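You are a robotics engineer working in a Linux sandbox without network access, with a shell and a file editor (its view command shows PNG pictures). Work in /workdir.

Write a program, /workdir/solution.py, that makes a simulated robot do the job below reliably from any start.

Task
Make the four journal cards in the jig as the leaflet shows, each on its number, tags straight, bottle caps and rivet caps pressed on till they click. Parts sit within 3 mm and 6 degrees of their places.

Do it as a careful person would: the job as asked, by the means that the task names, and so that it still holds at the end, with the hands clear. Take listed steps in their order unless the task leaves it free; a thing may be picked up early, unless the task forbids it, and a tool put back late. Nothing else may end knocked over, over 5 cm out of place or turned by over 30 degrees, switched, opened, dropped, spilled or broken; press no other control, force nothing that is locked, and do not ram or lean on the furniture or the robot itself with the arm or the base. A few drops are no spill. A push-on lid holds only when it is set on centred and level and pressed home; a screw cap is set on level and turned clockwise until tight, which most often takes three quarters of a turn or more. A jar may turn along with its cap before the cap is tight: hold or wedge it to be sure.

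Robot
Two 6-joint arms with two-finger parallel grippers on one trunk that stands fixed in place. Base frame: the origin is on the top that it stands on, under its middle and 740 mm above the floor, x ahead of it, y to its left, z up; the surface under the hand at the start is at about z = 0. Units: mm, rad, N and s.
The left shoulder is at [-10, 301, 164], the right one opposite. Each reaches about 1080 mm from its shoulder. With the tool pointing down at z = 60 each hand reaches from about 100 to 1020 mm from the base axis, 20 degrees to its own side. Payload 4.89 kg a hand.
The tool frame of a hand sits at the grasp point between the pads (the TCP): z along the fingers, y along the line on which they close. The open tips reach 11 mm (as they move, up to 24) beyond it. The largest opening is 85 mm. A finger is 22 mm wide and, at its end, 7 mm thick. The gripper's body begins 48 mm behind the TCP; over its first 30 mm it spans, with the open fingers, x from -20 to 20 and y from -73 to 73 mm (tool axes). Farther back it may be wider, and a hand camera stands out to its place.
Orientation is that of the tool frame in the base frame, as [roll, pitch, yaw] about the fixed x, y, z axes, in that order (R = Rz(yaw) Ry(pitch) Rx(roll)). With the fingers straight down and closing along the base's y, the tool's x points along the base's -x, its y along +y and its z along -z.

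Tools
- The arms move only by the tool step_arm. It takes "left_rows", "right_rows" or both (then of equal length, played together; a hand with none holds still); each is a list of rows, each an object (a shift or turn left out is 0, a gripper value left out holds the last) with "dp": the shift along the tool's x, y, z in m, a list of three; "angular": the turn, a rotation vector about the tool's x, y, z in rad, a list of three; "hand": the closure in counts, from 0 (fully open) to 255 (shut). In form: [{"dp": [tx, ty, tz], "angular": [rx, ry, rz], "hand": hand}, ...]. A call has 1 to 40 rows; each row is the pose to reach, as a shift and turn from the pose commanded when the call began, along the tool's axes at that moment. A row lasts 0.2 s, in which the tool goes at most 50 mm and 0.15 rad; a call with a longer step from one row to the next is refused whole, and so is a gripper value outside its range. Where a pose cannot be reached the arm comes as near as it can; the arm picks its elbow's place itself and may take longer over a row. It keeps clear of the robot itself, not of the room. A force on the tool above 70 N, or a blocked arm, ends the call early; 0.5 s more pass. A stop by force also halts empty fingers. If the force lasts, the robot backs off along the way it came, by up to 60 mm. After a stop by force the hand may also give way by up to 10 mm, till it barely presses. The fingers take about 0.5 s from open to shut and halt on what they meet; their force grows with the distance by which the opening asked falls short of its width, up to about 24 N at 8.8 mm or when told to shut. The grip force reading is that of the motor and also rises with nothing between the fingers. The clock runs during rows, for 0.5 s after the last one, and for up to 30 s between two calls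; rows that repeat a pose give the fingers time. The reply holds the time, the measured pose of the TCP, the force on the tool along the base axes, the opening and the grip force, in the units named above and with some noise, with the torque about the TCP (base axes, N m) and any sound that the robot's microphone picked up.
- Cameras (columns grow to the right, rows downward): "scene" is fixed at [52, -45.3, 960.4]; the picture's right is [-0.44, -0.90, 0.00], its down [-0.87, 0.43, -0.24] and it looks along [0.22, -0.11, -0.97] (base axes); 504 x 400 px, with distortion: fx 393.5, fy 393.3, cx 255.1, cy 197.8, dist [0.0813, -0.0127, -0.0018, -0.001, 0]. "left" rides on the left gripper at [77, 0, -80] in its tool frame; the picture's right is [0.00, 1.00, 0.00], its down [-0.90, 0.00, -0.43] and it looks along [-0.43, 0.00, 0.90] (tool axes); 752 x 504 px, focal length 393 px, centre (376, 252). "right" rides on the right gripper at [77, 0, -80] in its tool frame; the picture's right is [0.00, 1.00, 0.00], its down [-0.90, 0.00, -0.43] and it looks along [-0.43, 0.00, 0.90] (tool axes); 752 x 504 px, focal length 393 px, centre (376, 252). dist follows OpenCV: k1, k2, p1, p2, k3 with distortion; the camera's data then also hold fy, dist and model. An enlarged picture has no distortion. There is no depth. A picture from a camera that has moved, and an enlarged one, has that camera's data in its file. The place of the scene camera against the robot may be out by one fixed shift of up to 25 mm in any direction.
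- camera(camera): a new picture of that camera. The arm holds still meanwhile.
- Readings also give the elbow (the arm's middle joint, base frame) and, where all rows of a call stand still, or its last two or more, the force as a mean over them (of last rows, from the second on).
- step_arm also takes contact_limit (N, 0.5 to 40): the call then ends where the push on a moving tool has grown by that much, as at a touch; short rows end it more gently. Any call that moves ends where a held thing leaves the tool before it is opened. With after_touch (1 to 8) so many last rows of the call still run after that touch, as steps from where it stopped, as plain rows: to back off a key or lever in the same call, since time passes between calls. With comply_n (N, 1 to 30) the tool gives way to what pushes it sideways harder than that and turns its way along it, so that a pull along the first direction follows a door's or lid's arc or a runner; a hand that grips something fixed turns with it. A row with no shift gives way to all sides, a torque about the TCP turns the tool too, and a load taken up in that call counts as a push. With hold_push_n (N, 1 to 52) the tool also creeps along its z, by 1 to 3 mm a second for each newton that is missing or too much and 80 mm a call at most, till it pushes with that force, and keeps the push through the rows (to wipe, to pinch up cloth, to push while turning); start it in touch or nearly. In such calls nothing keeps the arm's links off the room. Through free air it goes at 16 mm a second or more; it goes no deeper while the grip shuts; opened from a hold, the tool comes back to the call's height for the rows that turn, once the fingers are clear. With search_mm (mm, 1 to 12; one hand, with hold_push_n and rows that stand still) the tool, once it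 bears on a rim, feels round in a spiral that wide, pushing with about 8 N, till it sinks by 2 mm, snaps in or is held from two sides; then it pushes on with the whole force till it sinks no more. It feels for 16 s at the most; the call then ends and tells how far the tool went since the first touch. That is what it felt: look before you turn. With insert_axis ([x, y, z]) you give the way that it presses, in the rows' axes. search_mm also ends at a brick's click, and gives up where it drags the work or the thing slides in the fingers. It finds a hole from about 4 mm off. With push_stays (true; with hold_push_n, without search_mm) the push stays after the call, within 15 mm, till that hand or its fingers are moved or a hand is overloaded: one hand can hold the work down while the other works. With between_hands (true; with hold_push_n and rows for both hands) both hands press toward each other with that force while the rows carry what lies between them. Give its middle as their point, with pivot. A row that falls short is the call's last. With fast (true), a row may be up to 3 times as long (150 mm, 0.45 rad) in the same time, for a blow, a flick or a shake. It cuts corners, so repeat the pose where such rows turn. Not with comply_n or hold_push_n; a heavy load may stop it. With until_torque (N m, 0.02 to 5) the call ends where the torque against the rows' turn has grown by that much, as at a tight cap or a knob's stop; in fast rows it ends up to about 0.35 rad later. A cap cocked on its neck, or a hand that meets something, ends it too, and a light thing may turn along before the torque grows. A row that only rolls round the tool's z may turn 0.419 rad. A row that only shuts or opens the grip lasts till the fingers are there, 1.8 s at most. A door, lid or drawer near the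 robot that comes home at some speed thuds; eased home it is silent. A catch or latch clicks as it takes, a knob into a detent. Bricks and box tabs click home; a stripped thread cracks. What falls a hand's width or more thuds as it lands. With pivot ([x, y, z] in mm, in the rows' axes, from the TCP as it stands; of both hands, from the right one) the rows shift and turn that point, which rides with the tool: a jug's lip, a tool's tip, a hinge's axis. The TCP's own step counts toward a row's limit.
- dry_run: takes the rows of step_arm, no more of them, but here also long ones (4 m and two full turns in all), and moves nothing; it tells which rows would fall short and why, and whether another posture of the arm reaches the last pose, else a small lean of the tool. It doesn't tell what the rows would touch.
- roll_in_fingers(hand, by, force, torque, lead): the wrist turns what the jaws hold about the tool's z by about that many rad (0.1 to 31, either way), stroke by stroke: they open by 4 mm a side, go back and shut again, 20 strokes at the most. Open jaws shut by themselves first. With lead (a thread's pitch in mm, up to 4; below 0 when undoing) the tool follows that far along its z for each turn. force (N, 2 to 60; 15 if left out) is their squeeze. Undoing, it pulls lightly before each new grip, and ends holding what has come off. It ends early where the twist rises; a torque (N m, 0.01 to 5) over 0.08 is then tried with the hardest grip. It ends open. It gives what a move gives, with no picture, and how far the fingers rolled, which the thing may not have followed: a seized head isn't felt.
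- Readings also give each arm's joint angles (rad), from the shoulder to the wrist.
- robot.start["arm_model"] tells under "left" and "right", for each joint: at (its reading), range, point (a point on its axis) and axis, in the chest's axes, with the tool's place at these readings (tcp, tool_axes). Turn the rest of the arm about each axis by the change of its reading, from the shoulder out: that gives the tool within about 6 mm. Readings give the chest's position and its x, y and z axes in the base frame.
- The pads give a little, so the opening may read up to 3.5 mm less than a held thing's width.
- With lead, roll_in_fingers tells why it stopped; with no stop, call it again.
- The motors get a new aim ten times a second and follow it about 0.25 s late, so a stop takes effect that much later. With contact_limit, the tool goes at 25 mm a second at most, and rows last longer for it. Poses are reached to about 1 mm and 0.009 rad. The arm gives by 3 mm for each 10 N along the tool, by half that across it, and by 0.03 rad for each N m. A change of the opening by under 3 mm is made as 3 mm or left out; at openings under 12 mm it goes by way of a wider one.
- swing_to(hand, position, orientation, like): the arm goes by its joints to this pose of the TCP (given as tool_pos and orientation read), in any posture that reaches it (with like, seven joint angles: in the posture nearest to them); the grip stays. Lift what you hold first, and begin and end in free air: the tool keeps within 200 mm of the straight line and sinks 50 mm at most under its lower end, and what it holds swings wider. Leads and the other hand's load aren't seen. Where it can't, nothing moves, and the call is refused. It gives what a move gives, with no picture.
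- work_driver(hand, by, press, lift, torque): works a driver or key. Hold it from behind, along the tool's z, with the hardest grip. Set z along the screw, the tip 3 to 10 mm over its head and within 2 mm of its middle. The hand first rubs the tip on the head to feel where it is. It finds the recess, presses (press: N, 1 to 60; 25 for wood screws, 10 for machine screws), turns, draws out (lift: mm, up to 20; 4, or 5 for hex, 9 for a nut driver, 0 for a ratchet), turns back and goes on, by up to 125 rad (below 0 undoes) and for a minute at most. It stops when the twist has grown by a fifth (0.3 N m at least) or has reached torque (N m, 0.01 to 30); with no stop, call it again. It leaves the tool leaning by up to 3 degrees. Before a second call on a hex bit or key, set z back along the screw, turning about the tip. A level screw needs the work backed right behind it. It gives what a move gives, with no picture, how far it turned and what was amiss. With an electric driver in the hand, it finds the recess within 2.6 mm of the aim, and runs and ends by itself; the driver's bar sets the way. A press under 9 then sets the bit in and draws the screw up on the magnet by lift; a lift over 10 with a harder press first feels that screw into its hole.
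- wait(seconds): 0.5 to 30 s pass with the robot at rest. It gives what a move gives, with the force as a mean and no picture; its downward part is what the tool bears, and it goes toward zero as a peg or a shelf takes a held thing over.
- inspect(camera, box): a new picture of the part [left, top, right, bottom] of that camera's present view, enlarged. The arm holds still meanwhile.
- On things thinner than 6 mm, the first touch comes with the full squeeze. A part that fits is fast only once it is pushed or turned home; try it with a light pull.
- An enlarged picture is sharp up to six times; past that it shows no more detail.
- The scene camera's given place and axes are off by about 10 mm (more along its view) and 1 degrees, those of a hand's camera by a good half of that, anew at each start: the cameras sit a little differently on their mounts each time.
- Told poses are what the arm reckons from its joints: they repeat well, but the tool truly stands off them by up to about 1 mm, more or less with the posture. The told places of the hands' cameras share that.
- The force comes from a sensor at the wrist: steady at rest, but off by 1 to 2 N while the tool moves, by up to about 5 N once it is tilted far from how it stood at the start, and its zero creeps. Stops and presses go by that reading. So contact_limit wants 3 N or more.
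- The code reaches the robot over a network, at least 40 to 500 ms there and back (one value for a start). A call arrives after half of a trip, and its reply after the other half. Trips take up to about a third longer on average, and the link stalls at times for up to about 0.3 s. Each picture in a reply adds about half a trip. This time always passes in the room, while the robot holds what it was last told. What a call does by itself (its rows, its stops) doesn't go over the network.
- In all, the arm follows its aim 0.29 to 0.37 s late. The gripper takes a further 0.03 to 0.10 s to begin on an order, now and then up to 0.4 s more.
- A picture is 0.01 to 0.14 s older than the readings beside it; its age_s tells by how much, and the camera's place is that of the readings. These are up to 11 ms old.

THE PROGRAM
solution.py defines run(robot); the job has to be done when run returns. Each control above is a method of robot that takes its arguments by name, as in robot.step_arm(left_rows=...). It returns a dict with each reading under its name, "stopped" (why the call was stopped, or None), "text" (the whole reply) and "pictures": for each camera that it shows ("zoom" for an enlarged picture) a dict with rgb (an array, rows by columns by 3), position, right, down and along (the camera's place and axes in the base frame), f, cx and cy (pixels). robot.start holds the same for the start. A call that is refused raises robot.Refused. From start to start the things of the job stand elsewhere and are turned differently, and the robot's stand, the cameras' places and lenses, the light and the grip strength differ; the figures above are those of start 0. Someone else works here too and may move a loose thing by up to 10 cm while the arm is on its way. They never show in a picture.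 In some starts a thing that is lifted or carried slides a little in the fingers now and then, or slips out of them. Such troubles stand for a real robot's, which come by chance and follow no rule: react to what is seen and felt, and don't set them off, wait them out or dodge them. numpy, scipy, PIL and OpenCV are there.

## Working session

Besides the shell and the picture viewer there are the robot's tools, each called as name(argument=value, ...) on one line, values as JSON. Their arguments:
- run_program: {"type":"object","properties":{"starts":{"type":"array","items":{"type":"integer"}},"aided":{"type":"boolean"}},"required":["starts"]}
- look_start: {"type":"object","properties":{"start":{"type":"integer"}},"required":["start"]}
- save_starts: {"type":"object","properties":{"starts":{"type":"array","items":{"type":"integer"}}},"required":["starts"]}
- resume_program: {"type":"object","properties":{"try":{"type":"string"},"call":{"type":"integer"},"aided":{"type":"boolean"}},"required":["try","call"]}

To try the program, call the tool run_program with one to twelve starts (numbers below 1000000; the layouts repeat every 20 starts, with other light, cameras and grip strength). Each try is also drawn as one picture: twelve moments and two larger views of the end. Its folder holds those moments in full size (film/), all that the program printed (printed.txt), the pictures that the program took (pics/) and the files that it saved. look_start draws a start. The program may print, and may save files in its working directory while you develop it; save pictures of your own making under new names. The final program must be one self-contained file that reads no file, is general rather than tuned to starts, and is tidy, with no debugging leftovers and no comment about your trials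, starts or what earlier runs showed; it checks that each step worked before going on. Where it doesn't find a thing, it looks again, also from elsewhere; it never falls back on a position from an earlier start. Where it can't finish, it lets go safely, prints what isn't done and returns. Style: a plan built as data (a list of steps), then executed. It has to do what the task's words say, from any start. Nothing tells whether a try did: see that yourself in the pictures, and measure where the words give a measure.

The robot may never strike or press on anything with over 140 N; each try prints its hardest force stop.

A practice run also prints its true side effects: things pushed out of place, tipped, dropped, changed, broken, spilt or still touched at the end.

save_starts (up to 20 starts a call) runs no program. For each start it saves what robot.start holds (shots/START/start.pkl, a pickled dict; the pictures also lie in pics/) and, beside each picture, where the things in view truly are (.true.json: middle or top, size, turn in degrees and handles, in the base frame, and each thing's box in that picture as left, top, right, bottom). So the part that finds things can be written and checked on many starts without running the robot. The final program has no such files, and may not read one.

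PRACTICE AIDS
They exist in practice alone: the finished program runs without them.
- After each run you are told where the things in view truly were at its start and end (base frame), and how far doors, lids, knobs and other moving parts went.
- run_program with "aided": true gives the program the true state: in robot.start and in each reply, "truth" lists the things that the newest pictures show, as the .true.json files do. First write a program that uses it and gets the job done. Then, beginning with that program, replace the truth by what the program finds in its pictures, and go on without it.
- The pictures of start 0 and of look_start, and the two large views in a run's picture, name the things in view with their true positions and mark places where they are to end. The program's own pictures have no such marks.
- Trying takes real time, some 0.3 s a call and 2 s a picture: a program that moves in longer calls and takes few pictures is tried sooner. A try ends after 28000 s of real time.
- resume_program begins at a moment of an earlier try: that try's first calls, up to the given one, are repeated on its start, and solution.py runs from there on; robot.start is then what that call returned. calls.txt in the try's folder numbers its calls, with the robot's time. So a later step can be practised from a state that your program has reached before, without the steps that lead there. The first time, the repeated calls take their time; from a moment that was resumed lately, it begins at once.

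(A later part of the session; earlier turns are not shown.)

```bash
cd /workdir && wc -l src/*.py && cat src/h_cell.py
```

```text
  100 src/a_head.py
  126 src/b_kit.py
  111 src/c_kin.py
   52 src/d_room.py
  326 src/e_shot.py
  248 src/f_hand.py
   98 src/g_hold.py
  298 src/h_cell.py
  192 src/hh_plan.py
  332 src/i_work.py
 1883 total


# ---------------------------------------------------------------- the workplace

TABLE = block((-400, -2000, -200), (1500, 2000, 0))
MAST = [block((-50, -32, 0), (48, 32, 135)), Solid(Pose(np.array([-6.0, 0, 0]), rot([0, -0.1, 0])), (88, 88, 1000), True),
        block((-130, -100, 900), (105, 40, 1100))]
WORK = block((-400, -2000, -200), (1500, 2000, 46))
CLUTTER_HEIGHT = 125.0
WALL_GAP = 3.5          # between the table's edge and the wall
TILE = np.array([105.0, 130.0])
SIDE_STEPS = [(-62, 0, -25), (-35, 60, -25), (-35, -60, -25), (0, 70, -20), (0, -70, -20), (40, 0, -30), (0, 0, -110)]
CALIBRATION_VIEWS = [(120, 300, 20), (60, 220, -20), (0, 300, 20), (0, 300, -20),      # heading, distance, aside
                     (-60, 220, 20), (-120, 300, -20), (-180, 220, 0)]


def corners(centre, half):
    return centre + np.array(list(itertools.product(*((-h, h) for h in np.broadcast_to(half, 2)), (0, 15))))


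def frame(thing, pose=None):
    """Points that take in a thing with some room round it."""
    return (pose or thing.pose) @ corners(0, np.array(thing.kind.size[:2]) / 2 + 12)


class Cell:
    """The two hands and what is known of the things round them."""

    def __init__(self, robot):
        self.hands = [Hand(robot, 'right'), Hand(robot, 'left')]
        self.active = self.hands[0]
        self.tall = [*MAST, block((150, -2000, 0), (1500, 2000, CLUTTER_HEIGHT))]
        self.low = [TABLE]
        self.pockets = {}
        self.loose = []
        self.placed = {}
        self.stands = []
        self.tiles = []
        self.viewpoints = []
        self.phantoms = []

    # ---- getting about

    def solids(self, without=None):
        things = [*self.pockets.values(), *self.loose, *self.placed.values()]
        return self.low + [solid for thing in things if thing is not without for solid in solids_of(thing)]

    def near(self, point, reach, without=None):
        return [solid for solid in self.solids(without)
                if np.hypot(*(solid.pose.p - point)[:2]) < reach + np.hypot(*solid.size[:2]) / 2]

    def cover(self, thing):
        """The solids that may hide a thing's edges."""
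        return [solid for solid in self.near(thing.pose.p, thing.kind.radius + 15, thing)
                if solid.pose.p[2] + solid.size[2] > thing.pose.p[2] + 2.5]

    def obstacles(self, hand, solids=(WORK,), parked=True, margin=15):
        """What a hand has to avoid: the tall things, the other arm and these solids."""
        other, = (one for one in self.hands if one is not hand)
        return Obstacles([*self.tall, *solids], other.bulk(other.home if parked else other.pose, margin))

    def fly(self, hand, goal, gap=None):
        hand.rise()
        route = hand.route(goal, hand.gap if gap is None else gap, self.obstacles(hand, parked=False))
        if route is None:
            raise Trouble(f'the {hand.side} arm has no free way')
        hand.trail = [hand.aim] + route[2::4]
        hand.follow(route, gap)

    def park(self, hand):
        if hand.aim.apart(hand.home)[0] > 5:
            self.fly(hand, hand.home)

    def travel(self, hand, goal, gap=None):
        if hand is not self.active:
            self.park(self.active)
            self.active = hand
        self.fly(hand, goal, gap)

    def vantages(self, hand, point, distance, wanted_aside=0):
        """Free poses from which a hand's camera faces a point, each with its cost and heading."""
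        options = [(abs(lean + 8) / 20 + abs(aside - wanted_aside) / 15, heading,
                    vantage(pointing(heading * DEG, lean * DEG), point, distance, 17 * DEG, aside * DEG))
                   for heading in range(0, 360, 30) for lean in (0, -15, 15, 30) for aside in (0, -20, 20)]
        room = hand.clearance([pose for *_, pose in options], OPEN, self.obstacles(hand, margin=50)).min(axis=0)
        return [(cost + max(0, 50 - free) / 25, *rest) for (cost, *rest), free in zip(options, room) if free > 12]

    def look(self, point, half, distance):
        """A shot of the surroundings of a point, from a place that has not been used for it yet."""
        used = [eye for target, eye in self.viewpoints if np.linalg.norm(target - point) < 30]
        samples = np.vstack([corners(point, half * share)[::2] for share in (0.2, 0.6)])
        options = []
        for hand in self.hands:
            for cost, heading, pose in self.vantages(hand, point, distance) if hand.aligned else ():
                repeats = sum(max(0, 1 - 2 * np.linalg.norm(pose @ CAMERA_MOUNT.p - eye) / distance) for eye in used)
                cost += 6 * hand.hidden(pose, samples, self.tall) + 5 * repeats + 0.5 * (heading % 180 != 0)
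                options.append((cost + 0.2 * hand.effort(pose) + (hand is not self.active), hand, pose))
        if not options:
            raise Trouble('there is no free view')
        _, hand, pose = min(options, key=lambda option: option[0])
        self.viewpoints.append((point, pose @ CAMERA_MOUNT.p))
        self.travel(hand, pose, OPEN)
        shot = hand.shoot(corners(point, half))
        shot.blockers += self.tall
        return shot

    # ---- the first survey

    def survey(self):
        for hand in self.hands:
            hand.follow([hand.aim])
            self.park(hand)
        overview, jig = self.overview()
        self.find_walls(overview, jig)
        for hand in self.hands:
            self.align(hand, jig, overview)
        if not self.pockets:
            raise Trouble('the pockets of the jig cannot be made out')
        self.find_back_wall()
        self.scan()
        self.find_boards(overview)

    def overview(self):
        for hand, heading in itertools.product(self.hands, (0, 25, -25)):
            self.travel(hand, Pose(hand.home.p + [70, 0, 0], pointing(heading * DEG)), OPEN)
            shot = hand.shoot()
            pose = find_jig(shot)
            if pose is not None:
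                return shot, Thing(POCKETS, pose)
        raise Trouble('the jig is nowhere to be seen')

    def find_walls(self, shot, jig):
        """Set out the side wall, the leaning leaflet with the wall behind it, and the clutter on the left."""
        x, y, _ = jig.pose.p
        wall, _ = find_border(shot, Pose.flat(400, y - 420, 0, -np.pi / 2), (220, 0), 500, False)
        side = Solid(wall @ Pose.flat(200 + WALL_GAP, 0, 0), (400, 3000, 1500))
        shot.blockers.append(side)
        edge, _ = find_border(shot, Pose.flat(x + 200, y, 0), (100, 150), LEAFLET_WIDTH, True)
        shot.blockers.pop()
        slope = Pose(np.zeros(3), rot([0, -LEAFLET_SLOPE, 0]))
        leaflet = Solid(edge @ slope @ Pose.flat(LEAFLET_LENGTH / 2, 0, -10), (LEAFLET_LENGTH, LEAFLET_WIDTH + 4, 10))
        back = edge.p[0] + LEAFLET_LENGTH * np.cos(LEAFLET_SLOPE)
        self.tall = [*MAST, side, leaflet, block((back, -2000, 0), (1500, 2000, 1500)),
                     block((150, y + 400, 0), (back, 2000, CLUTTER_HEIGHT)),
                     block((edge.p[0] - 40, y + 410, 0), (back, 2000, 280))]
        xs = np.arange(x - 165, back - TILE[0] / 2, 2 * TILE[0])
        ys = np.linspace(wall.p[1] + TILE[1] - 10, y + 400 - TILE[1], 1 + int((y + 400 - wall.p[1]) / TILE[1] / 2))
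        self.tiles = [np.array([min(u, edge.p[0] - 50) if abs(v - edge.p[1]) < 200 else u, v, 0])
                      for k, v in enumerate(ys) for u in xs[::(-1) ** k]]

    def find_back_wall(self):
        """Move the wall behind the leaflet back to where the table ends, if that shows beside the leaflet."""
        side, _, back = self.tall[len(MAST):][:3]
        guess = Pose.flat(back.pose.p[0] - back.size[0] / 2 + 20, side.pose.p[1] + side.size[0] / 2 + 41, 0)
        self.tiles.append(guess.p - [110, -40, 0])
        with suppress(Trouble):
            shot = self.look(guess.p - [45, 0, 0], 90, 430)
            shot.blockers.remove(back)
            end, contrast = find_border(shot, guess, (50, 0), 56, False)
            if contrast > 0.5:
                back.pose = back.pose.shifted([end.p[0] - guess.p[0] + 16, 0, 0])

    def align(self, hand, jig, overview):
        """Calibrate a hand's camera on the empty jig; the first hand also reads the pockets' numbers."""
        shots, seen = [], Thing(POCKETS, jig.pose)
        for first in (0, 30):
            for heading, distance, aside in CALIBRATION_VIEWS:
                options = [(cost + abs(wrap(other - heading - first, 360)) / 20, pose)
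                           for cost, other, pose in self.vantages(hand, jig.top, distance, aside)]
                with suppress(Trouble, ValueError):
                    self.travel(hand, min(options, key=lambda option: option[0])[1], OPEN)
                    shots.append(hand.shoot(corners(jig.top, (70, 95))))
            hand.aligned = min(align_camera(hand, shots, seen) for _ in range(3)) < 0.35
            if hand.aligned:
                break
        if not hand.aligned:
            return
        pockets = [Thing(POCKET, seen.pose @ Pose.flat(*place, 0)) for place in POCKET_PLACES]
        hand.white = np.median([tint(shot, pocket, 16)[::6] for shot in shots for pocket in pockets], axis=(0, 1))
        if not self.pockets:
            jig.pose = seen.pose
            for pocket in pockets:
                read_number(max(shots, key=lambda shot: read_number(shot, pocket, *POCKET_DIGIT)), pocket, *POCKET_DIGIT)
                self.pockets[pocket.label] = pocket
            self.low += solids_of(Thing(PLATE, jig.pose.shifted(-PLATE.height * UP)))
        if hand is overview.hand:
            self.find_walls(overview, jig)

    def scan(self):
        """Look over the whole table for the parts as they are laid out."""
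        shots = []
        for tile in self.tiles:
            with suppress(Trouble):
                shots.append((tile, self.look(tile, TILE + 50, 430)))
        for (kind, way), (tile, shot) in itertools.product(HANDLING.items(), shots):
            for part in spot(shot, kind, at_height(tile, way.lying), TILE + 5):
                part.rough = not way.stand
                if self.note(part, shot) and way.stand:
                    self.stands.append((kind, part.pose))
                    self.low.append(Solid(Pose(at_height(part.pose.p, 0), part.pose.R), (*way.stand, way.lying), kind.round))

    def find_boards(self, shot):
        for board, kinds in ((REST, (CARD, TAG)), (BOARD, (DAISY, CAP))):
            parts = [part for part in self.loose if part.kind in kinds]
            if parts:
                centre = at_height(np.mean([part.pose.p for part in parts], axis=0), 0)
                thing = Thing(board, seek(shot, board, centre, 50, 2.5, np.arange(-104, -75) * DEG)[0][0])
                fit(thing, [shot], LEVEL, 4)
                self.low += solids_of(thing)
                for part in parts:
                    part.pose = part.pose if part.kind.period else Pose(part.pose.p, thing.pose.R)

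    # ---- keeping track of the parts

    def note(self, part, shot):
        """Add a part to the loose ones unless what the shot shows there is a thing already known."""
        ray = (part.middle - shot.pose.p) / np.linalg.norm(part.middle - shot.pose.p)
        for other in [*self.loose, *self.placed.values()]:
            aside = np.linalg.norm(np.cross(other.middle - shot.pose.p, ray))
            if other.kind is part.kind and aside < 0.7 * part.kind.size[1]:
                return False
            if other.kind is CAP and part.kind is RIVET and aside < CAP.radius:
                return False
        self.loose = [other for other in self.loose if part.label is None or str(other) != str(part)] + [part]
        return True

    def search(self, kind, label, origin):
        """Look for a missing part: first round the place where it was last, then all over the table."""
        origin = at_height(origin, 0)
        tiles = sorted(self.tiles, key=lambda tile: np.linalg.norm(tile - origin))
        views = [(origin, 50, 230), (origin, 115, 380)] + [(tile, TILE + 5, 430) for tile in tiles]
        for thorough, (point, reach, distance) in itertools.product((False, True), views):
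            try:
                shot = self.look(point, reach + kind.radius, distance)
            except Trouble:
                continue
            for part in (part for z in (2, 12, 22) for part in spot(shot, kind, at_height(point, z), reach)):
                doubtful = any(np.hypot(*(part.pose.p - place)[:2]) < 8 for place in self.phantoms)
                if part.label == label and (thorough or not doubtful) and self.note(part, shot):
                    part.rough = True
                    return part
        raise Missing(f'a {kind.name} cannot be found')

    def examine(self, part):
        """Look at a part from two sides to see how it lies; tells whether it is there."""
        self.viewpoints = []
        return self.locate(part, [self.look(part.middle, part.kind.radius + 22, 240) for _ in range(2)])

    def view_twice(self, hand, thing, tool, gap=None):
        """Shots of a thing: from off to one side of a tool pose, if there is room, and then hovering over it."""
        hover = hovering(tool)
        sides = [hovering(hover @ Pose(np.array(offset, float))) for offset in SIDE_STEPS]
        room = hand.clearance(sides, gap or hand.gap, self.obstacles(hand)).min(axis=0)
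        shots = []
        for pose in [sides[np.argmax(np.minimum(room, 8))]] * int(room.max() > 0) + [hover]:
            self.travel(hand, pose, gap)
            shots.append(hand.shoot(np.vstack([frame(thing), frame(hand.load, hand.carried)])
                                    if hand.load and pose is hover else frame(thing)))
        return shots

    def pin_down(self, thing, shots):
        """Fit a level thing from several starts, since its edges may run close to others; gives the share found."""
        start, trials = thing.pose, []
        for offset in ((0, 0), (1.2, 1.2), (1.2, -1.2), (-1.2, 1.2), (-1.2, -1.2)):
            thing.pose = start @ Pose.flat(*offset, 0)
            trials.append((fit(thing, shots, LEVEL, 1 if any(offset) else 3, self.cover(thing)), thing.pose))
        share, thing.pose = max(trials, key=lambda trial: trial[0])
        return share

    def locate(self, part, shots):
        """Fit a part to shots, at whatever height and tilt it lies; tells whether it is there.

        Level poses on the known surfaces come first, and free ones have to fit clearly better.
        """
        kind, cover, foot = part.kind, self.cover(part), part.middle[2] - part.kind.height / 2
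        stances = [spun(yaw) @ kind.stance(tilt) for tilt in kind.tilts
                   for yaw in np.arange(0, 360, 45 if 0 < tilt < np.pi else 360) * DEG]
        surfaces = {round(solid.pose.p[2] + solid.size[2], 1) for solid in self.near(part.middle, 12, part)}
        trials = [(z, stances, LEVEL) for z in sorted(surfaces, key=lambda z: abs(z - foot))]
        trials += [(z, *free) for z in (foot, 2, 10, 18, 26, 34) for free in ((stances[:1], LOOSE), (stances, UPRIGHT))]
        share, best = 0, part
        for z, options, slack in trials:
            if share > (0.85 if slack is LEVEL else 0.66) or slack is not LEVEL and len(shots) < 2:
                break
            level, _ = max((seek(shot, kind, at_height(part.middle, z), 14, 1.2 if kind is CARD else 0.6)[0]
                            for shot in shots), key=lambda found: found[1])
            for stance in options:
                trial = Thing(kind, level @ stance)
                merit = fit(trial, shots, slack, 2.5, cover, 0.5) - 0.12 * (slack is not LEVEL)
                if merit > share and trial.middle[2] > kind.height / 2 - 1 and any(recognise(s, trial) for s in shots[::-1]):
                    share, best = merit, trial
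        if share < 0.42:
            return False
        twist = part.pose.R.T @ best.pose.R
        if not kind.period and abs(np.cos(best.pose.tilt)) > 0.5:
            best.pose = best.pose @ spun(np.arctan2(twist[0, 1] - twist[1, 0], twist[0, 0] + twist[1, 1]))
        part.pose, part.label, part.rough = best.pose, best.label, False
        return True
```

```bash
cd /workdir && cat src/a_head.py src/b_kit.py src/e_shot.py
```

```text
"""Assemble four journal cards in their jig with a two-armed robot.

Lengths are in mm, angles in rad, forces in N; places are in the base frame.
"""
import itertools
from contextlib import suppress
from dataclasses import dataclass, field, replace

import cv2
import numpy as np
from scipy import ndimage, optimize
from scipy.sparse.csgraph import dijkstra
from scipy.spatial.distance import cdist
from scipy.spatial.transform import Rotation

UP = np.array([0.0, 0.0, 1.0])
DEG = np.pi / 180


class Trouble(Exception):
    """A step did not go as planned."""


class Dropped(Trouble):
    """A carried part has left the fingers."""


class Missing(Trouble):
    """A part is nowhere to be seen."""


# ---------------------------------------------------------------- geometry

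def rot(vector):
    return Rotation.from_rotvec(vector).as_matrix()


def rotvec(matrix):
    return Rotation.from_matrix(matrix).as_rotvec()


def turn(yaw):
    c, s = np.cos(yaw), np.sin(yaw)
    return np.array([[c, -s, 0.0], [s, c, 0.0], [0.0, 0.0, 1.0]])


def wrap(angle, period=2 * np.pi):
    return (angle + period / 2) % period - period / 2


def at_height(point, z):
    return np.array([point[0], point[1], z], float)


def spun(angle):
    return Pose.flat(0, 0, 0, angle)


def pointing(yaw, lean=0.0):
    """Tool axes for fingers down, the camera behind the heading yaw, leaning ahead."""
    return turn(yaw) @ rot([0, -lean, 0]) @ np.diag([-1.0, 1.0, -1.0])


@dataclass
class Pose:
    p: np.ndarray
    R: np.ndarray = field(default_factory=lambda: np.eye(3))

    @staticmethod
    def flat(x, y, z, yaw=0.0):
        return Pose(np.array([x, y, z], float), turn(yaw))

    @property
    def yaw(self):
        return np.arctan2(self.R[1, 0], self.R[0, 0])

    @property
    def tilt(self):
        return np.arccos(np.clip(self.R[2, 2], -1, 1))

    def __matmul__(self, other):
        if isinstance(other, Pose):
            return Pose(self.p + self.R @ other.p, self.R @ other.R)
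        return np.asarray(other, float) @ self.R.T + self.p

    def inverse(self):
        return Pose(-self.R.T @ self.p, self.R.T)

    def shifted(self, by):
        return Pose(self.p + by, self.R)

    def toward(self, other, share):
        return Pose(self.p + share * (other.p - self.p),
                    self.R @ rot(share * rotvec(self.R.T @ other.R)))

    def apart(self, other):
        """Distance and angle to another pose."""
        return np.linalg.norm(other.p - self.p), np.linalg.norm(rotvec(self.R.T @ other.R))




# ---------------------------------------------------------------- the kit

def ring(radius, z, x=0.0, count=48):
    """Edge points (place, direction) anticlockwise round a level circle."""
    angles = np.arange(count) * 2 * np.pi / count
    c, s = np.cos(angles), np.sin(angles)
    return np.stack([x + radius * c, radius * s, z + 0 * c, -s, c, 0 * c], axis=1)


def loop(corners, z, step):
    """Edge points along a level polygon whose corners run anticlockwise."""
    points = []
    corners = np.array(corners, float)
    for one, two in zip(corners, np.roll(corners, -1, axis=0)):
        length = np.linalg.norm(two - one)
        count = max(1, round(length / step))
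        along = (two - one) / length
        points += [[*(one + (k + 0.5) / count * (two - one)), z, *along, 0] for k in range(count)]
    return np.array(points)


def petals(z):
    """Edge points round a daisy's twelve petals."""
    t = np.linspace(-80, 80, 11) * DEG
    place = np.stack([14.2 + 4.8 * np.cos(t), 3.33 * np.sin(t), z + 0 * t], axis=1)
    along = np.stack([-4.8 * np.sin(t), 3.33 * np.cos(t), 0 * t], axis=1)
    along /= np.linalg.norm(along, axis=1, keepdims=True)
    return np.vstack([np.hstack([place @ turn(a).T, along @ turn(a).T]) for a in np.arange(12) * 30 * DEG])


@dataclass(eq=False)
class Kind:
    """The shape of a sort of thing; its frame sits in the middle of its foot."""
    name: str
    size: tuple
    marks: np.ndarray       # edges on its top
    rims: np.ndarray        # stacked outlines, of which the outermost one shows
    period: float           # the turn after which its edges look the same; 0 if round
    round: bool = False
    tilts: tuple = (0.0,)       # at which it can rest on a level surface

    @property
    def radius(self):
        return self.size[0] / 2 if self.round else np.hypot(*self.size[:2]) / 2

    @property
    def height(self):
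        return self.size[2]

    def stance(self, tilt):
        """Its pose when it is tilted by this angle and rests with its middle over the origin."""
        axes = rot([0, tilt, 0])
        return Pose(-np.array([axes[0, 2] * self.height / 2, 0, (self.rims[..., :3] @ axes[2]).min()]), axes)


def slab(name, size, step=2.0, corners=None, marks=(), period=np.pi):
    x, y, z = size[0] / 2, size[1] / 2, size[2]
    corners = corners or [(x, y), (-x, y), (-x, -y), (x, -y)]
    top = loop(corners, z, step)
    return Kind(name, size, np.vstack([top, *marks]), np.array([top, loop(corners, 0, step)]), period)


def lathed(name, size, profile, marks, tilts=(0.0,)):
    rims = np.array([ring(r, z) for r, z in profile])
    return Kind(name, size, marks, rims, 0, True, tilts)


TAG_HOLE = -12.0
PLATE = slab('jig', (236, 180, 12), 4)
POCKET = slab('pocket', (70, 40, 8))
REST = slab('card rest', (208, 270, 9), 4)
BOARD = slab('daisy board', (164, 272, 9), 4)
CARD = slab('card', (88, 56, 3))
TAG = slab('tag', (38, 18, 3), 1, [(19, 9), (-15, 9), (-19, 5), (-19, -5), (-15, -9), (19, -9)],
           [ring(5, 3, TAG_HOLE, 24), ring(3, 3, TAG_HOLE, 16)], 2 * np.pi)
DAISY = Kind('daisy', (38, 38, 3), np.vstack([petals(3), ring(3, 3, count=16)]),
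             np.array([petals(3), petals(0)]), 30 * DEG, True)
CAP = lathed('bottle cap', (29, 29, 8), [(14.6, 0), (14.5, 2.5), (13.6, 5.8), (12.7, 7.3), (10.5, 7.9)],
             ring(7.1, 8.4))
RIVET = lathed('rivet cap', (13, 13, 10), [(6.5, 0), (6.5, 6.5), (6, 8), (5, 9.2), (3, 10)],
               np.empty((0, 6)), (0.0, np.pi / 2, np.pi))

POCKET_PLACES = [(-55, 46), (55, 46), (-55, -46), (55, -46)]
POCKETS = Kind('pockets', (180, 132, 8), np.vstack([POCKET.marks + [x, y, 0, 0, 0, 0] for x, y in POCKET_PLACES]),
               np.hstack([POCKET.rims + [x, y, 0, 0, 0, 0] for x, y in POCKET_PLACES]), np.pi)
DAISY_POST, TAG_POST = (-20.0, 0.0), (11.0, -15.0)
POST_SIZE = (5, 5, 8)
GUIDE_HEIGHT = 13.0
LEAFLET_WIDTH, LEAFLET_LENGTH, LEAFLET_SLOPE = 420.0, 297.0, 57 * DEG

POCKET_DIGIT, CARD_DIGIT = ((0, 0), (7.25, 11.35)), ((27, 11.7), (5.45, 8.7))
DIGITS = {
    3: '+#####+. #+..###. #....##+ ....+##+ ....###. ..####.. '
       '...+###. .....### .....### #....### #...+##+ ######+.',
    5: '+######. +######. +#...... ++...... +#...... +######. '
       '.....### .....### .....### #....### #...+##+ ######+.',
    8: '.+####+. +##..##+ ###..### ###..### +##..##+ .+####+. '
       '+##..##. ###..### ##+..+## ##+..### ###..### .#####+.',
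    9: '.+####.. +##..##. ###..### ###..### ###..### ###..### '
       '.####### .....### .....### ++...##+ ++..+##. +####+..'}
DAISY_COLOURS = {'white': (1.0, 1.0, 1.0), 'yellow': (1.0, 0.85, 0.15),
                 'orange': (1.0, 0.47, 0.12), 'pink': (1.0, 0.48, 0.65)}


@dataclass(eq=False)
class Thing:
    kind: Kind
    pose: Pose
    label: object = None    # a card's or pocket's number, a daisy's colour
    rough: bool = False     # whether its height and tilt are mere guesses
    put_off: int = 0        # how often it could not be got at

    def __str__(self):
        return self.kind.name if self.label is None else f'{self.kind.name} {self.label}'

    @property
    def top(self):
        return self.pose @ [0, 0, self.kind.height]

    @property
    def middle(self):
        return self.pose @ [0, 0, self.kind.height / 2]




# ---------------------------------------------------------------- pictures

class Shot:
    """A picture of a hand camera, with what stood in front of that camera."""

    def __init__(self, picture, hand, blockers, load=()):
        self.rgb = np.asarray(picture['rgb'], np.float32)
        self.tone = cv2.GaussianBlur(np.sqrt(self.rgb + 4), (0, 0), 0.7)
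        axes = np.array([picture[name] for name in ('right', 'down', 'along')], float).T
        self.told = Pose(np.array(picture['position'], float), Rotation.from_matrix(axes).as_matrix())
        self.focal = picture['f']
        self.middle = np.array([picture['cx'], picture['cy']]) - 0.5
        self.hand, self.blockers, self.load = hand, blockers, load
        self.noise = np.median(np.linalg.norm(self.tone[:, 2:] - self.tone[:, :-2], axis=2)) / 2

    @property
    def pose(self):
        return self.told @ self.hand.correction

    def project(self, points):
        local = self.pose.inverse() @ points
        return self.middle + self.focal * local[..., :2] / np.maximum(local[..., 2:], 1)

    def pixel_size(self, point):
        return (self.pose.inverse() @ point)[..., 2] / self.focal

    def shows(self, points, blockers=()):
        """Which points lie in the picture with nothing known in front of them."""
        pixels = self.project(points)
        free = ((pixels > 2) & (pixels < np.array(self.rgb.shape[1::-1]) - 3)).all(axis=-1)
        for solid in [*self.blockers, *blockers]:
            into = solid.pose.inverse()
            eye = into @ self.pose.p
            rays = into @ points - eye + 1e-9
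            half = np.array(solid.size) / 2
            low, high = (half * [-1, -1, 0] - eye) / rays, (half * [1, 1, 2] - eye) / rays
            enters, leaves = np.minimum(low, high).max(axis=-1), np.maximum(low, high).min(axis=-1)
            free &= (enters > leaves) | (enters > 1) | (leaves < 0)
        return free

    @staticmethod
    def read(image, pixels):
        pixels = pixels.astype(np.float32)
        flat = pixels.reshape(len(pixels), -1, 2)
        values = cv2.remap(image, flat[..., 0], flat[..., 1], cv2.INTER_LINEAR, borderMode=cv2.BORDER_REPLICATE)
        return values.reshape(*pixels.shape[:-1], 3)

    def colours(self, points):
        return self.read(self.rgb, self.project(points))

    def patch(self, plane, half, cell):
        """The picture laid on a plane (rows along its x, columns along its y), and where that holds."""
        x, y = (np.arange(-round(h / cell), round(h / cell) + 1) * cell for h in half)
        points = plane @ np.stack(np.meshgrid(x, y, [0.0], indexing='ij'), axis=-1)[:, :, 0]
        blur = 0.4 * cell / max(self.pixel_size(plane.p), 1e-3)
        image = cv2.GaussianBlur(self.rgb, (0, 0), min(blur, 8)) if blur > 0.6 else self.rgb
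        free = self.shows(points[::3, ::3]).astype(np.uint8)
        free = cv2.erode(cv2.resize(free, (len(y), len(x)), interpolation=cv2.INTER_NEAREST), np.ones((5, 5)))
        return self.read(image, self.project(points)), free > 0

    def grain(self, plane, half, cell):
        """Directions of the edges on a plane, as complex numbers with twice their angle."""
        image, free = self.patch(plane, half, cell)
        tone = cv2.GaussianBlur(np.sqrt(image + 4), (0, 0), 0.7)
        slope = np.gradient(tone, axis=0) + 1j * np.gradient(tone, axis=1)
        power = (np.abs(slope) ** 2).sum(axis=2)
        floor = 6 * np.median(power[free]) + 0.002 if free.any() else 1
        return ndimage.gaussian_filter((slope ** 2).sum(axis=2) / (power + floor) * free, 0.6), free

    def outline(self, kind, pose):
        """The edges of a thing that face this camera, in the thing's frame."""
        eye = pose.inverse() @ self.pose.p
        if kind.period:
            rays = kind.rims[..., :3] - eye
            outward = np.cross(kind.rims[..., 3:], UP)
            outermost = np.argmax((rays * outward).sum(axis=2) / np.abs(rays[..., 2]), axis=0)
            rim = kind.rims[outermost, np.arange(len(outermost))]
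            return np.vstack([kind.marks, rim[rim[:, 2] < kind.height]])
        cloud = kind.rims[..., :3].reshape(-1, 3)
        pixels = self.project(pose @ cloud)
        hull = cv2.convexHull(pixels.astype(np.float32), returnPoints=False)[:, 0]
        hull = np.append(hull, hull[0])
        way = np.cumsum([0, *np.linalg.norm(np.diff(pixels[hull], axis=0), axis=1)])
        stops = np.linspace(0, way[-1], 97)
        places = np.stack([np.interp(stops, way, axis) for axis in cloud[hull].T], axis=1)
        along = places[2::2] - places[:-2:2]
        rim = np.hstack([places[1::2], along / (np.linalg.norm(along, axis=1, keepdims=True) + 1e-9)])
        return np.vstack([rim, kind.marks])

    def trace(self, thing, offset, reach, blockers=()):
        """Find a thing's edges near where its pose, shifted by an offset, puts them.

        Gives the points, the way across the edge at each (square to the line of sight),
        how far along that way the edge shows, and how clearly.
        """
        pose = thing.pose.shifted(offset)
        edges = self.outline(thing.kind, pose)
        blockers = blockers if thing is self.hand.load else [*blockers, *self.load]
        edges = edges[self.shows(pose @ edges[:, :3], blockers)]
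        if len(edges) < 3:
            return np.empty((0, 3)), np.empty((0, 3)), np.empty(0), np.empty(0)
        seen = self.pose.inverse() @ pose
        places, along = seen @ edges[:, :3], edges[:, 3:] @ seen.R.T
        across = np.cross(along, places)
        across /= np.linalg.norm(across, axis=1, keepdims=True)
        pixel = places[:, 2].mean() / self.focal
        blur = max(0.7 * pixel, reach / 8, 0.06)
        steps = np.arange(-round(2 * reach / blur) - 5, round(2 * reach / blur) + 6) * blur / 2
        points = (places[:, None, None] + steps[:, None, None] * across[:, None, None]
                  + np.linspace(-0.4, 0.4, 5)[:, None] * along[:, None, None])
        profile = self.read(self.tone, self.middle + self.focal * points[..., :2] / points[..., 2:]).mean(axis=2)
        rise = np.linalg.norm(ndimage.gaussian_filter1d(profile, 2, axis=1, order=1, mode='nearest'), axis=2)
        peaks = (rise >= np.roll(rise, 1, axis=1)) & (rise >= np.roll(rise, -1, axis=1))
        merit = np.sqrt(rise) * peaks * np.exp(-(steps / reach) ** 2)
        best, row = 1 + np.argmax(merit[:, 1:-1], axis=1), np.arange(len(edges))
        before, at, after = rise[row, best - 1], rise[row, best], rise[row, best + 1]
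        shift = np.clip(0.5 * (before - after) / (before - 2 * at + after - 1e-9), -1, 1)
        contrast = 5 * at * peaks[row, best]
        clarity = contrast ** 2 / (contrast ** 2 + (0.15 + 2 * self.noise) ** 2)
        return thing.pose @ edges[:, :3], across @ self.pose.R.T, steps[best] + shift * blur / 2, clarity


def seek(shot, kind, centre, reach, cell, yaws=None, count=1):
    """The likeliest poses, with their scores, of a thing standing near centre and at its height."""
    if yaws is None:
        yaws = np.linspace(0, kind.period, 1 + int(kind.period * kind.radius / cell / 2.5), endpoint=False)
    plane = Pose(centre + kind.height * UP)
    edges = kind.marks
    if not len(edges):
        eye = shot.pose.p - centre
        rays = shot.outline(kind, Pose(centre))[:, :3] - eye
        places = eye + rays * (kind.height - eye[2]) / rays[:, 2:]
        edges = np.hstack([places, np.roll(places, -1, axis=0) - np.roll(places, 1, axis=0)])
    size = int(np.linalg.norm(edges[:, :2], axis=1).max() / cell) + 2
    grain, _ = shot.grain(plane, np.broadcast_to(reach, 2) + size * cell, cell)
    grain = np.dstack([grain.real, grain.imag]).astype(np.float32)
    scores = []
    for yaw in yaws:
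        cells = np.round(edges[:, :3] @ turn(yaw).T / cell).astype(int) + size
        doubled = 2 * (np.arctan2(edges[:, 4], edges[:, 3]) + yaw) + np.pi
        template = np.zeros((2 * size + 1, 2 * size + 1, 2), np.float32)
        np.add.at(template, (cells[:, 0], cells[:, 1]), np.stack([np.cos(doubled), np.sin(doubled)], axis=1))
        scores.append(cv2.matchTemplate(grain, template, cv2.TM_CCORR) / len(edges))
    score = np.max(scores, axis=0)
    peaks = np.argwhere(score == ndimage.maximum_filter(score, int(min(kind.size[:2]) / cell / 2) * 2 + 1))
    peaks = sorted(map(tuple, peaks), key=lambda peak: -score[peak])[:count]
    return [(Pose(centre + at_height((peak - (np.array(score.shape) - 1) / 2) * cell, 0),
                  turn(yaws[np.argmax([s[peak] for s in scores])])), score[peak]) for peak in peaks]


LEVEL = (5, 5, 0, 0, 0, 0.2)
UPRIGHT = (5, 5, 8, 0, 0, 0.2)
LOOSE = (5, 5, 8, 0.15, 0.15, 0.2)


def nudge(twist):
    return Pose(twist[:3], rot(twist[3:]))


def fit(thing, shots, slack, reach=2.0, blockers=(), play=0.0):
    """Move a thing till its edges lie on those in the shots; gives the share of them that was found.

    slack is how far the thing may be out, along and about the base axes, and play is how far
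    the first of two shots may disagree with the second.
    """
    stiffness, moved = (np.array([*slack, play, play, play]) + 1e-6) ** -2, np.zeros(9)
    finest = max(0.4, *(shot.pixel_size(thing.top) for shot in shots))
    for span in [*np.geomspace(max(reach, 2 * finest), finest, 5), finest]:
        rows, gaps, weights, shares = [], [], [], []
        for shot in shots:
            earlier = shot is not shots[-1]
            points, across, gap, clarity = shot.trace(thing, earlier * moved[6:], span, blockers)
            rows.append(np.hstack([across, np.cross(points - thing.middle, across), earlier * across]))
            gaps.append(gap)
            weights.append(clarity * 20 / (20 + len(gap)))
            shares.append(np.sum(clarity * (np.abs(gap) < 0.7 * span)) / max(len(gap), 24))
        rows, gaps, weights = np.vstack(rows), np.concatenate(gaps), np.concatenate(weights)
        step = np.zeros(9)
        for width in span * np.array([1, 0.6, 0.45, 0.4]):
            trust = weights / (1 + ((gaps - rows @ step) / width) ** 2) ** 2 / (0.3 * span) ** 2
            step = np.linalg.solve(rows.T * trust @ rows + np.diag(stiffness),
                                   rows.T @ (trust * gaps) - moved * stiffness)
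        moved += step
        thing.pose = Pose(thing.middle + step[:3], rot(step[3:6])) @ thing.pose.shifted(-thing.middle)
    return min(shares) * np.exp(-moved[6:] @ moved[6:] / 3.0 ** 2)


def read_digit(shot, plane, half):
    """The digit printed round a plane's origin, and how well it matches."""
    x, y = np.meshgrid((np.arange(32) - 15.5) / 16 * half[0], (23.5 - np.arange(48)) / 24 * half[1])
    if not shot.shows(plane @ np.dstack([x, y, 0 * x])[::8, ::8]).all():
        return None, 0
    matches = []
    for dx, dy in itertools.product((-0.7, 0, 0.7), repeat=2):
        light = shot.colours(plane @ np.dstack([x + dx, y + dy, 0 * x])).max(axis=2)
        ink = -np.minimum(light, np.percentile(light, 60)).reshape(12, 4, 8, 4).mean(axis=(1, 3)).ravel()
        ink = (ink - ink.mean()) / (ink.std() + 1)
        for digit, drawing in DIGITS.items():
            model = np.array(['.+#'.index(c) for c in drawing.replace(' ', '')])
            matches.append((np.mean(ink * (model - model.mean())) / model.std(), digit))
    return max(matches)[::-1]


def read_number(shot, thing, place, half):
    """Label a thing by its digit and turn its frame so that the digit is upright; gives the match."""
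    readings = [(read_digit(shot, pose @ Pose.flat(*place, thing.kind.height), half), pose)
                for pose in (thing.pose, thing.pose @ spun(np.pi))]
    (thing.label, match), thing.pose = max(
        readings, key=lambda reading: reading[0][1] + 0.1 * np.cos(reading[1].yaw + np.pi / 2))
    return match


def find_jig(shot):
    """The rough pose of the blue plate in a wide picture, or None."""
    plane, half, cell = Pose.flat(400, 0, PLATE.height), np.array([400, 900]), 3
    image, free = shot.patch(plane, half, cell)
    blue = ndimage.binary_closing(free & (image[..., 2] > 1.3 * image[..., 0] + 10))
    labels, count = ndimage.label(blue)
    for label in 1 + np.argsort(-np.bincount(labels.ravel())[1:])[:3]:
        middle, size, angle = cv2.minAreaRect(np.argwhere(labels == label).astype(np.float32))
        if np.allclose(sorted(size, reverse=True), np.divide(PLATE.size[:2], cell), rtol=0.13):
            yaw = angle * DEG + (size[0] < size[1]) * np.pi / 2
            place = (np.array(middle) - (np.array(blue.shape) - 1) / 2) * cell
            return plane @ Pose.flat(*place, 0, wrap(yaw + np.pi / 2, np.pi) - np.pi / 2)
    return None


def find_border(shot, guess, reach, length, ends):
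    """Where the wood of the table meets something paler, near a guess whose x points at that thing.

    With ends, wood is to show again past both ends of the border. Gives its pose and contrast.
    """
    cell, band = 2, 5
    template = np.ones((2 * band, round(length / cell) + 6 * band * ends), np.float32)
    template[band:, 3 * band * ends:template.shape[1] - 3 * band * ends] = -1
    half = np.add(reach, np.multiply(template.shape, cell / 2))
    best = (0, guess)
    for turns in (np.arange(-12, 13, 2), np.arange(-1.5, 2, 0.5)):
        for plane in [Pose(guess.p, best[1].R @ turn(angle * DEG)) for angle in turns]:
            image, free = shot.patch(plane, half, cell)
            wood = (image[..., 0] - image[..., 2]) / (image[..., 0] + image[..., 2] + 10)
            wood = (np.clip(wood - (np.percentile(wood[free], 85) - 0.2), -0.15, 0.15) * free if free.any() else 0 * wood)
            score = cv2.matchTemplate(wood.astype(np.float32), template, cv2.TM_CCORR) / template.size / 0.15
            peak = np.unravel_index(score.argmax(), score.shape)
            if score[peak] > best[0]:
                best = (score[peak], plane @ Pose.flat(*(peak - (np.array(score.shape) - 1) / 2) * cell, 0))
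    return best[::-1]


def align_camera(hand, shots, jig):
    """Find how a camera sits on its mount, and where the pockets are, from shots taken all round them.

    Gives the root mean square of what is left over.
    """
    sightings = []
    for shot in shots:
        yaws = jig.pose.yaw + np.arange(-5, 6) * DEG
        seen = Thing(POCKETS, seek(shot, POCKETS, jig.pose.p, 24, 1.5, yaws)[0][0])
        if fit(seen, [shot], LOOSE, 3) > 0.4:
            points = POCKETS.marks[::4, :3]
            points = points[shot.shows(seen.pose @ points)]
            sightings.append((shot.told, points, shot.pose.inverse() @ (seen.pose @ points)))
    if len(sightings) < 4:
        return np.inf

    def unpack(x):
        return nudge(x[:6]), jig.pose @ Pose.flat(x[6], x[7], 0, x[8])

    def misses(x):
        correction, pose = unpack(x)
        result = [0.2 * x[:6] / [10, 10, 10, 0.01, 0.01, 0.01]]
        for told, points, local in sightings:
            model = (told @ correction).inverse() @ (pose @ points)
            result.append((model[:, :2] * local[:, 2:] / model[:, 2:] - local[:, :2]).ravel())
        return np.concatenate(result)

    solution = optimize.least_squares(misses, np.zeros(9), x_scale='jac', loss='soft_l1', f_scale=0.3)
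    hand.correction, jig.pose = unpack(solution.x)
    return np.sqrt(np.mean(solution.fun ** 2))


def tint(shot, thing, radius, x=0.0):
    """The colours, white balanced, on what shows of a circle on top of a thing."""
    points = thing.pose @ ring(radius, thing.kind.height, x, 24)[:, :3]
    shown = shot.shows(points)
    return shot.colours(points[shown] if shown.any() else points) / shot.hand.white + 0.01


def sheen(shot, rivet):
    """The colours all over a rivet cap, however it lies."""
    upright = Thing(RIVET, Pose(rivet.middle - 8 * UP))
    return np.vstack([tint(shot, upright, radius) for radius in (0.8, 2, 3.2, 4.4)])


def recognise(shot, thing):
    """Whether a thing has the looks of its kind; cards and daisies get their label."""
    if thing.kind is CARD:
        return read_number(shot, thing, *CARD_DIGIT) > 0.6
    if thing.kind is DAISY:
        colour = np.median(tint(shot, thing, 9), axis=0)
        thing.label = min(DAISY_COLOURS, key=lambda name: np.linalg.norm(colour / colour[0] - DAISY_COLOURS[name]))
        thing.pose = thing.pose @ spun(wrap(thing.pose.yaw, DAISY.period) - thing.pose.yaw - np.pi / 2)
        return True
    if thing.kind is CAP:
        disc, skirt = (np.median(tint(shot, thing, radius), axis=0) for radius in (4, 9.5))
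        return disc[2] < 0.5 * disc[0] and skirt[2] > 1.2 * skirt[0]
    if thing.kind is TAG:
        eyelet, body = (np.median(tint(shot, thing, radius, TAG_HOLE), axis=0) for radius in (4, 6.2))
        return eyelet[1] < 0.66 * eyelet[0] and 0.7 < body[1] / body[0] < 1.05
    red, green, blue = np.median(sheen(shot, thing), axis=0)
    return green - blue > 0.37 * red


def spot(shot, kind, centre, reach):
    """The parts of a kind that a shot shows near centre and at about its height, the clearest first."""
    found, cell = [], 1.5 if kind is CARD else 1.0
    for pose, score in seek(shot, kind, centre, reach, cell, count=8):
        if score > 0.28:
            thing = Thing(kind, seek(shot, kind, pose.p, 4, 0.7 * cell, [pose.yaw])[0][0])
            share, light = fit(thing, [shot], LEVEL, 2), sheen(shot, thing)[:, 1]
            dull = kind is RIVET and light.max() < 1.45 * np.percentile(light, 15)
            if share > (0.62 if dull else 0.45) and recognise(shot, thing):
                found.append(thing)
    return found
```

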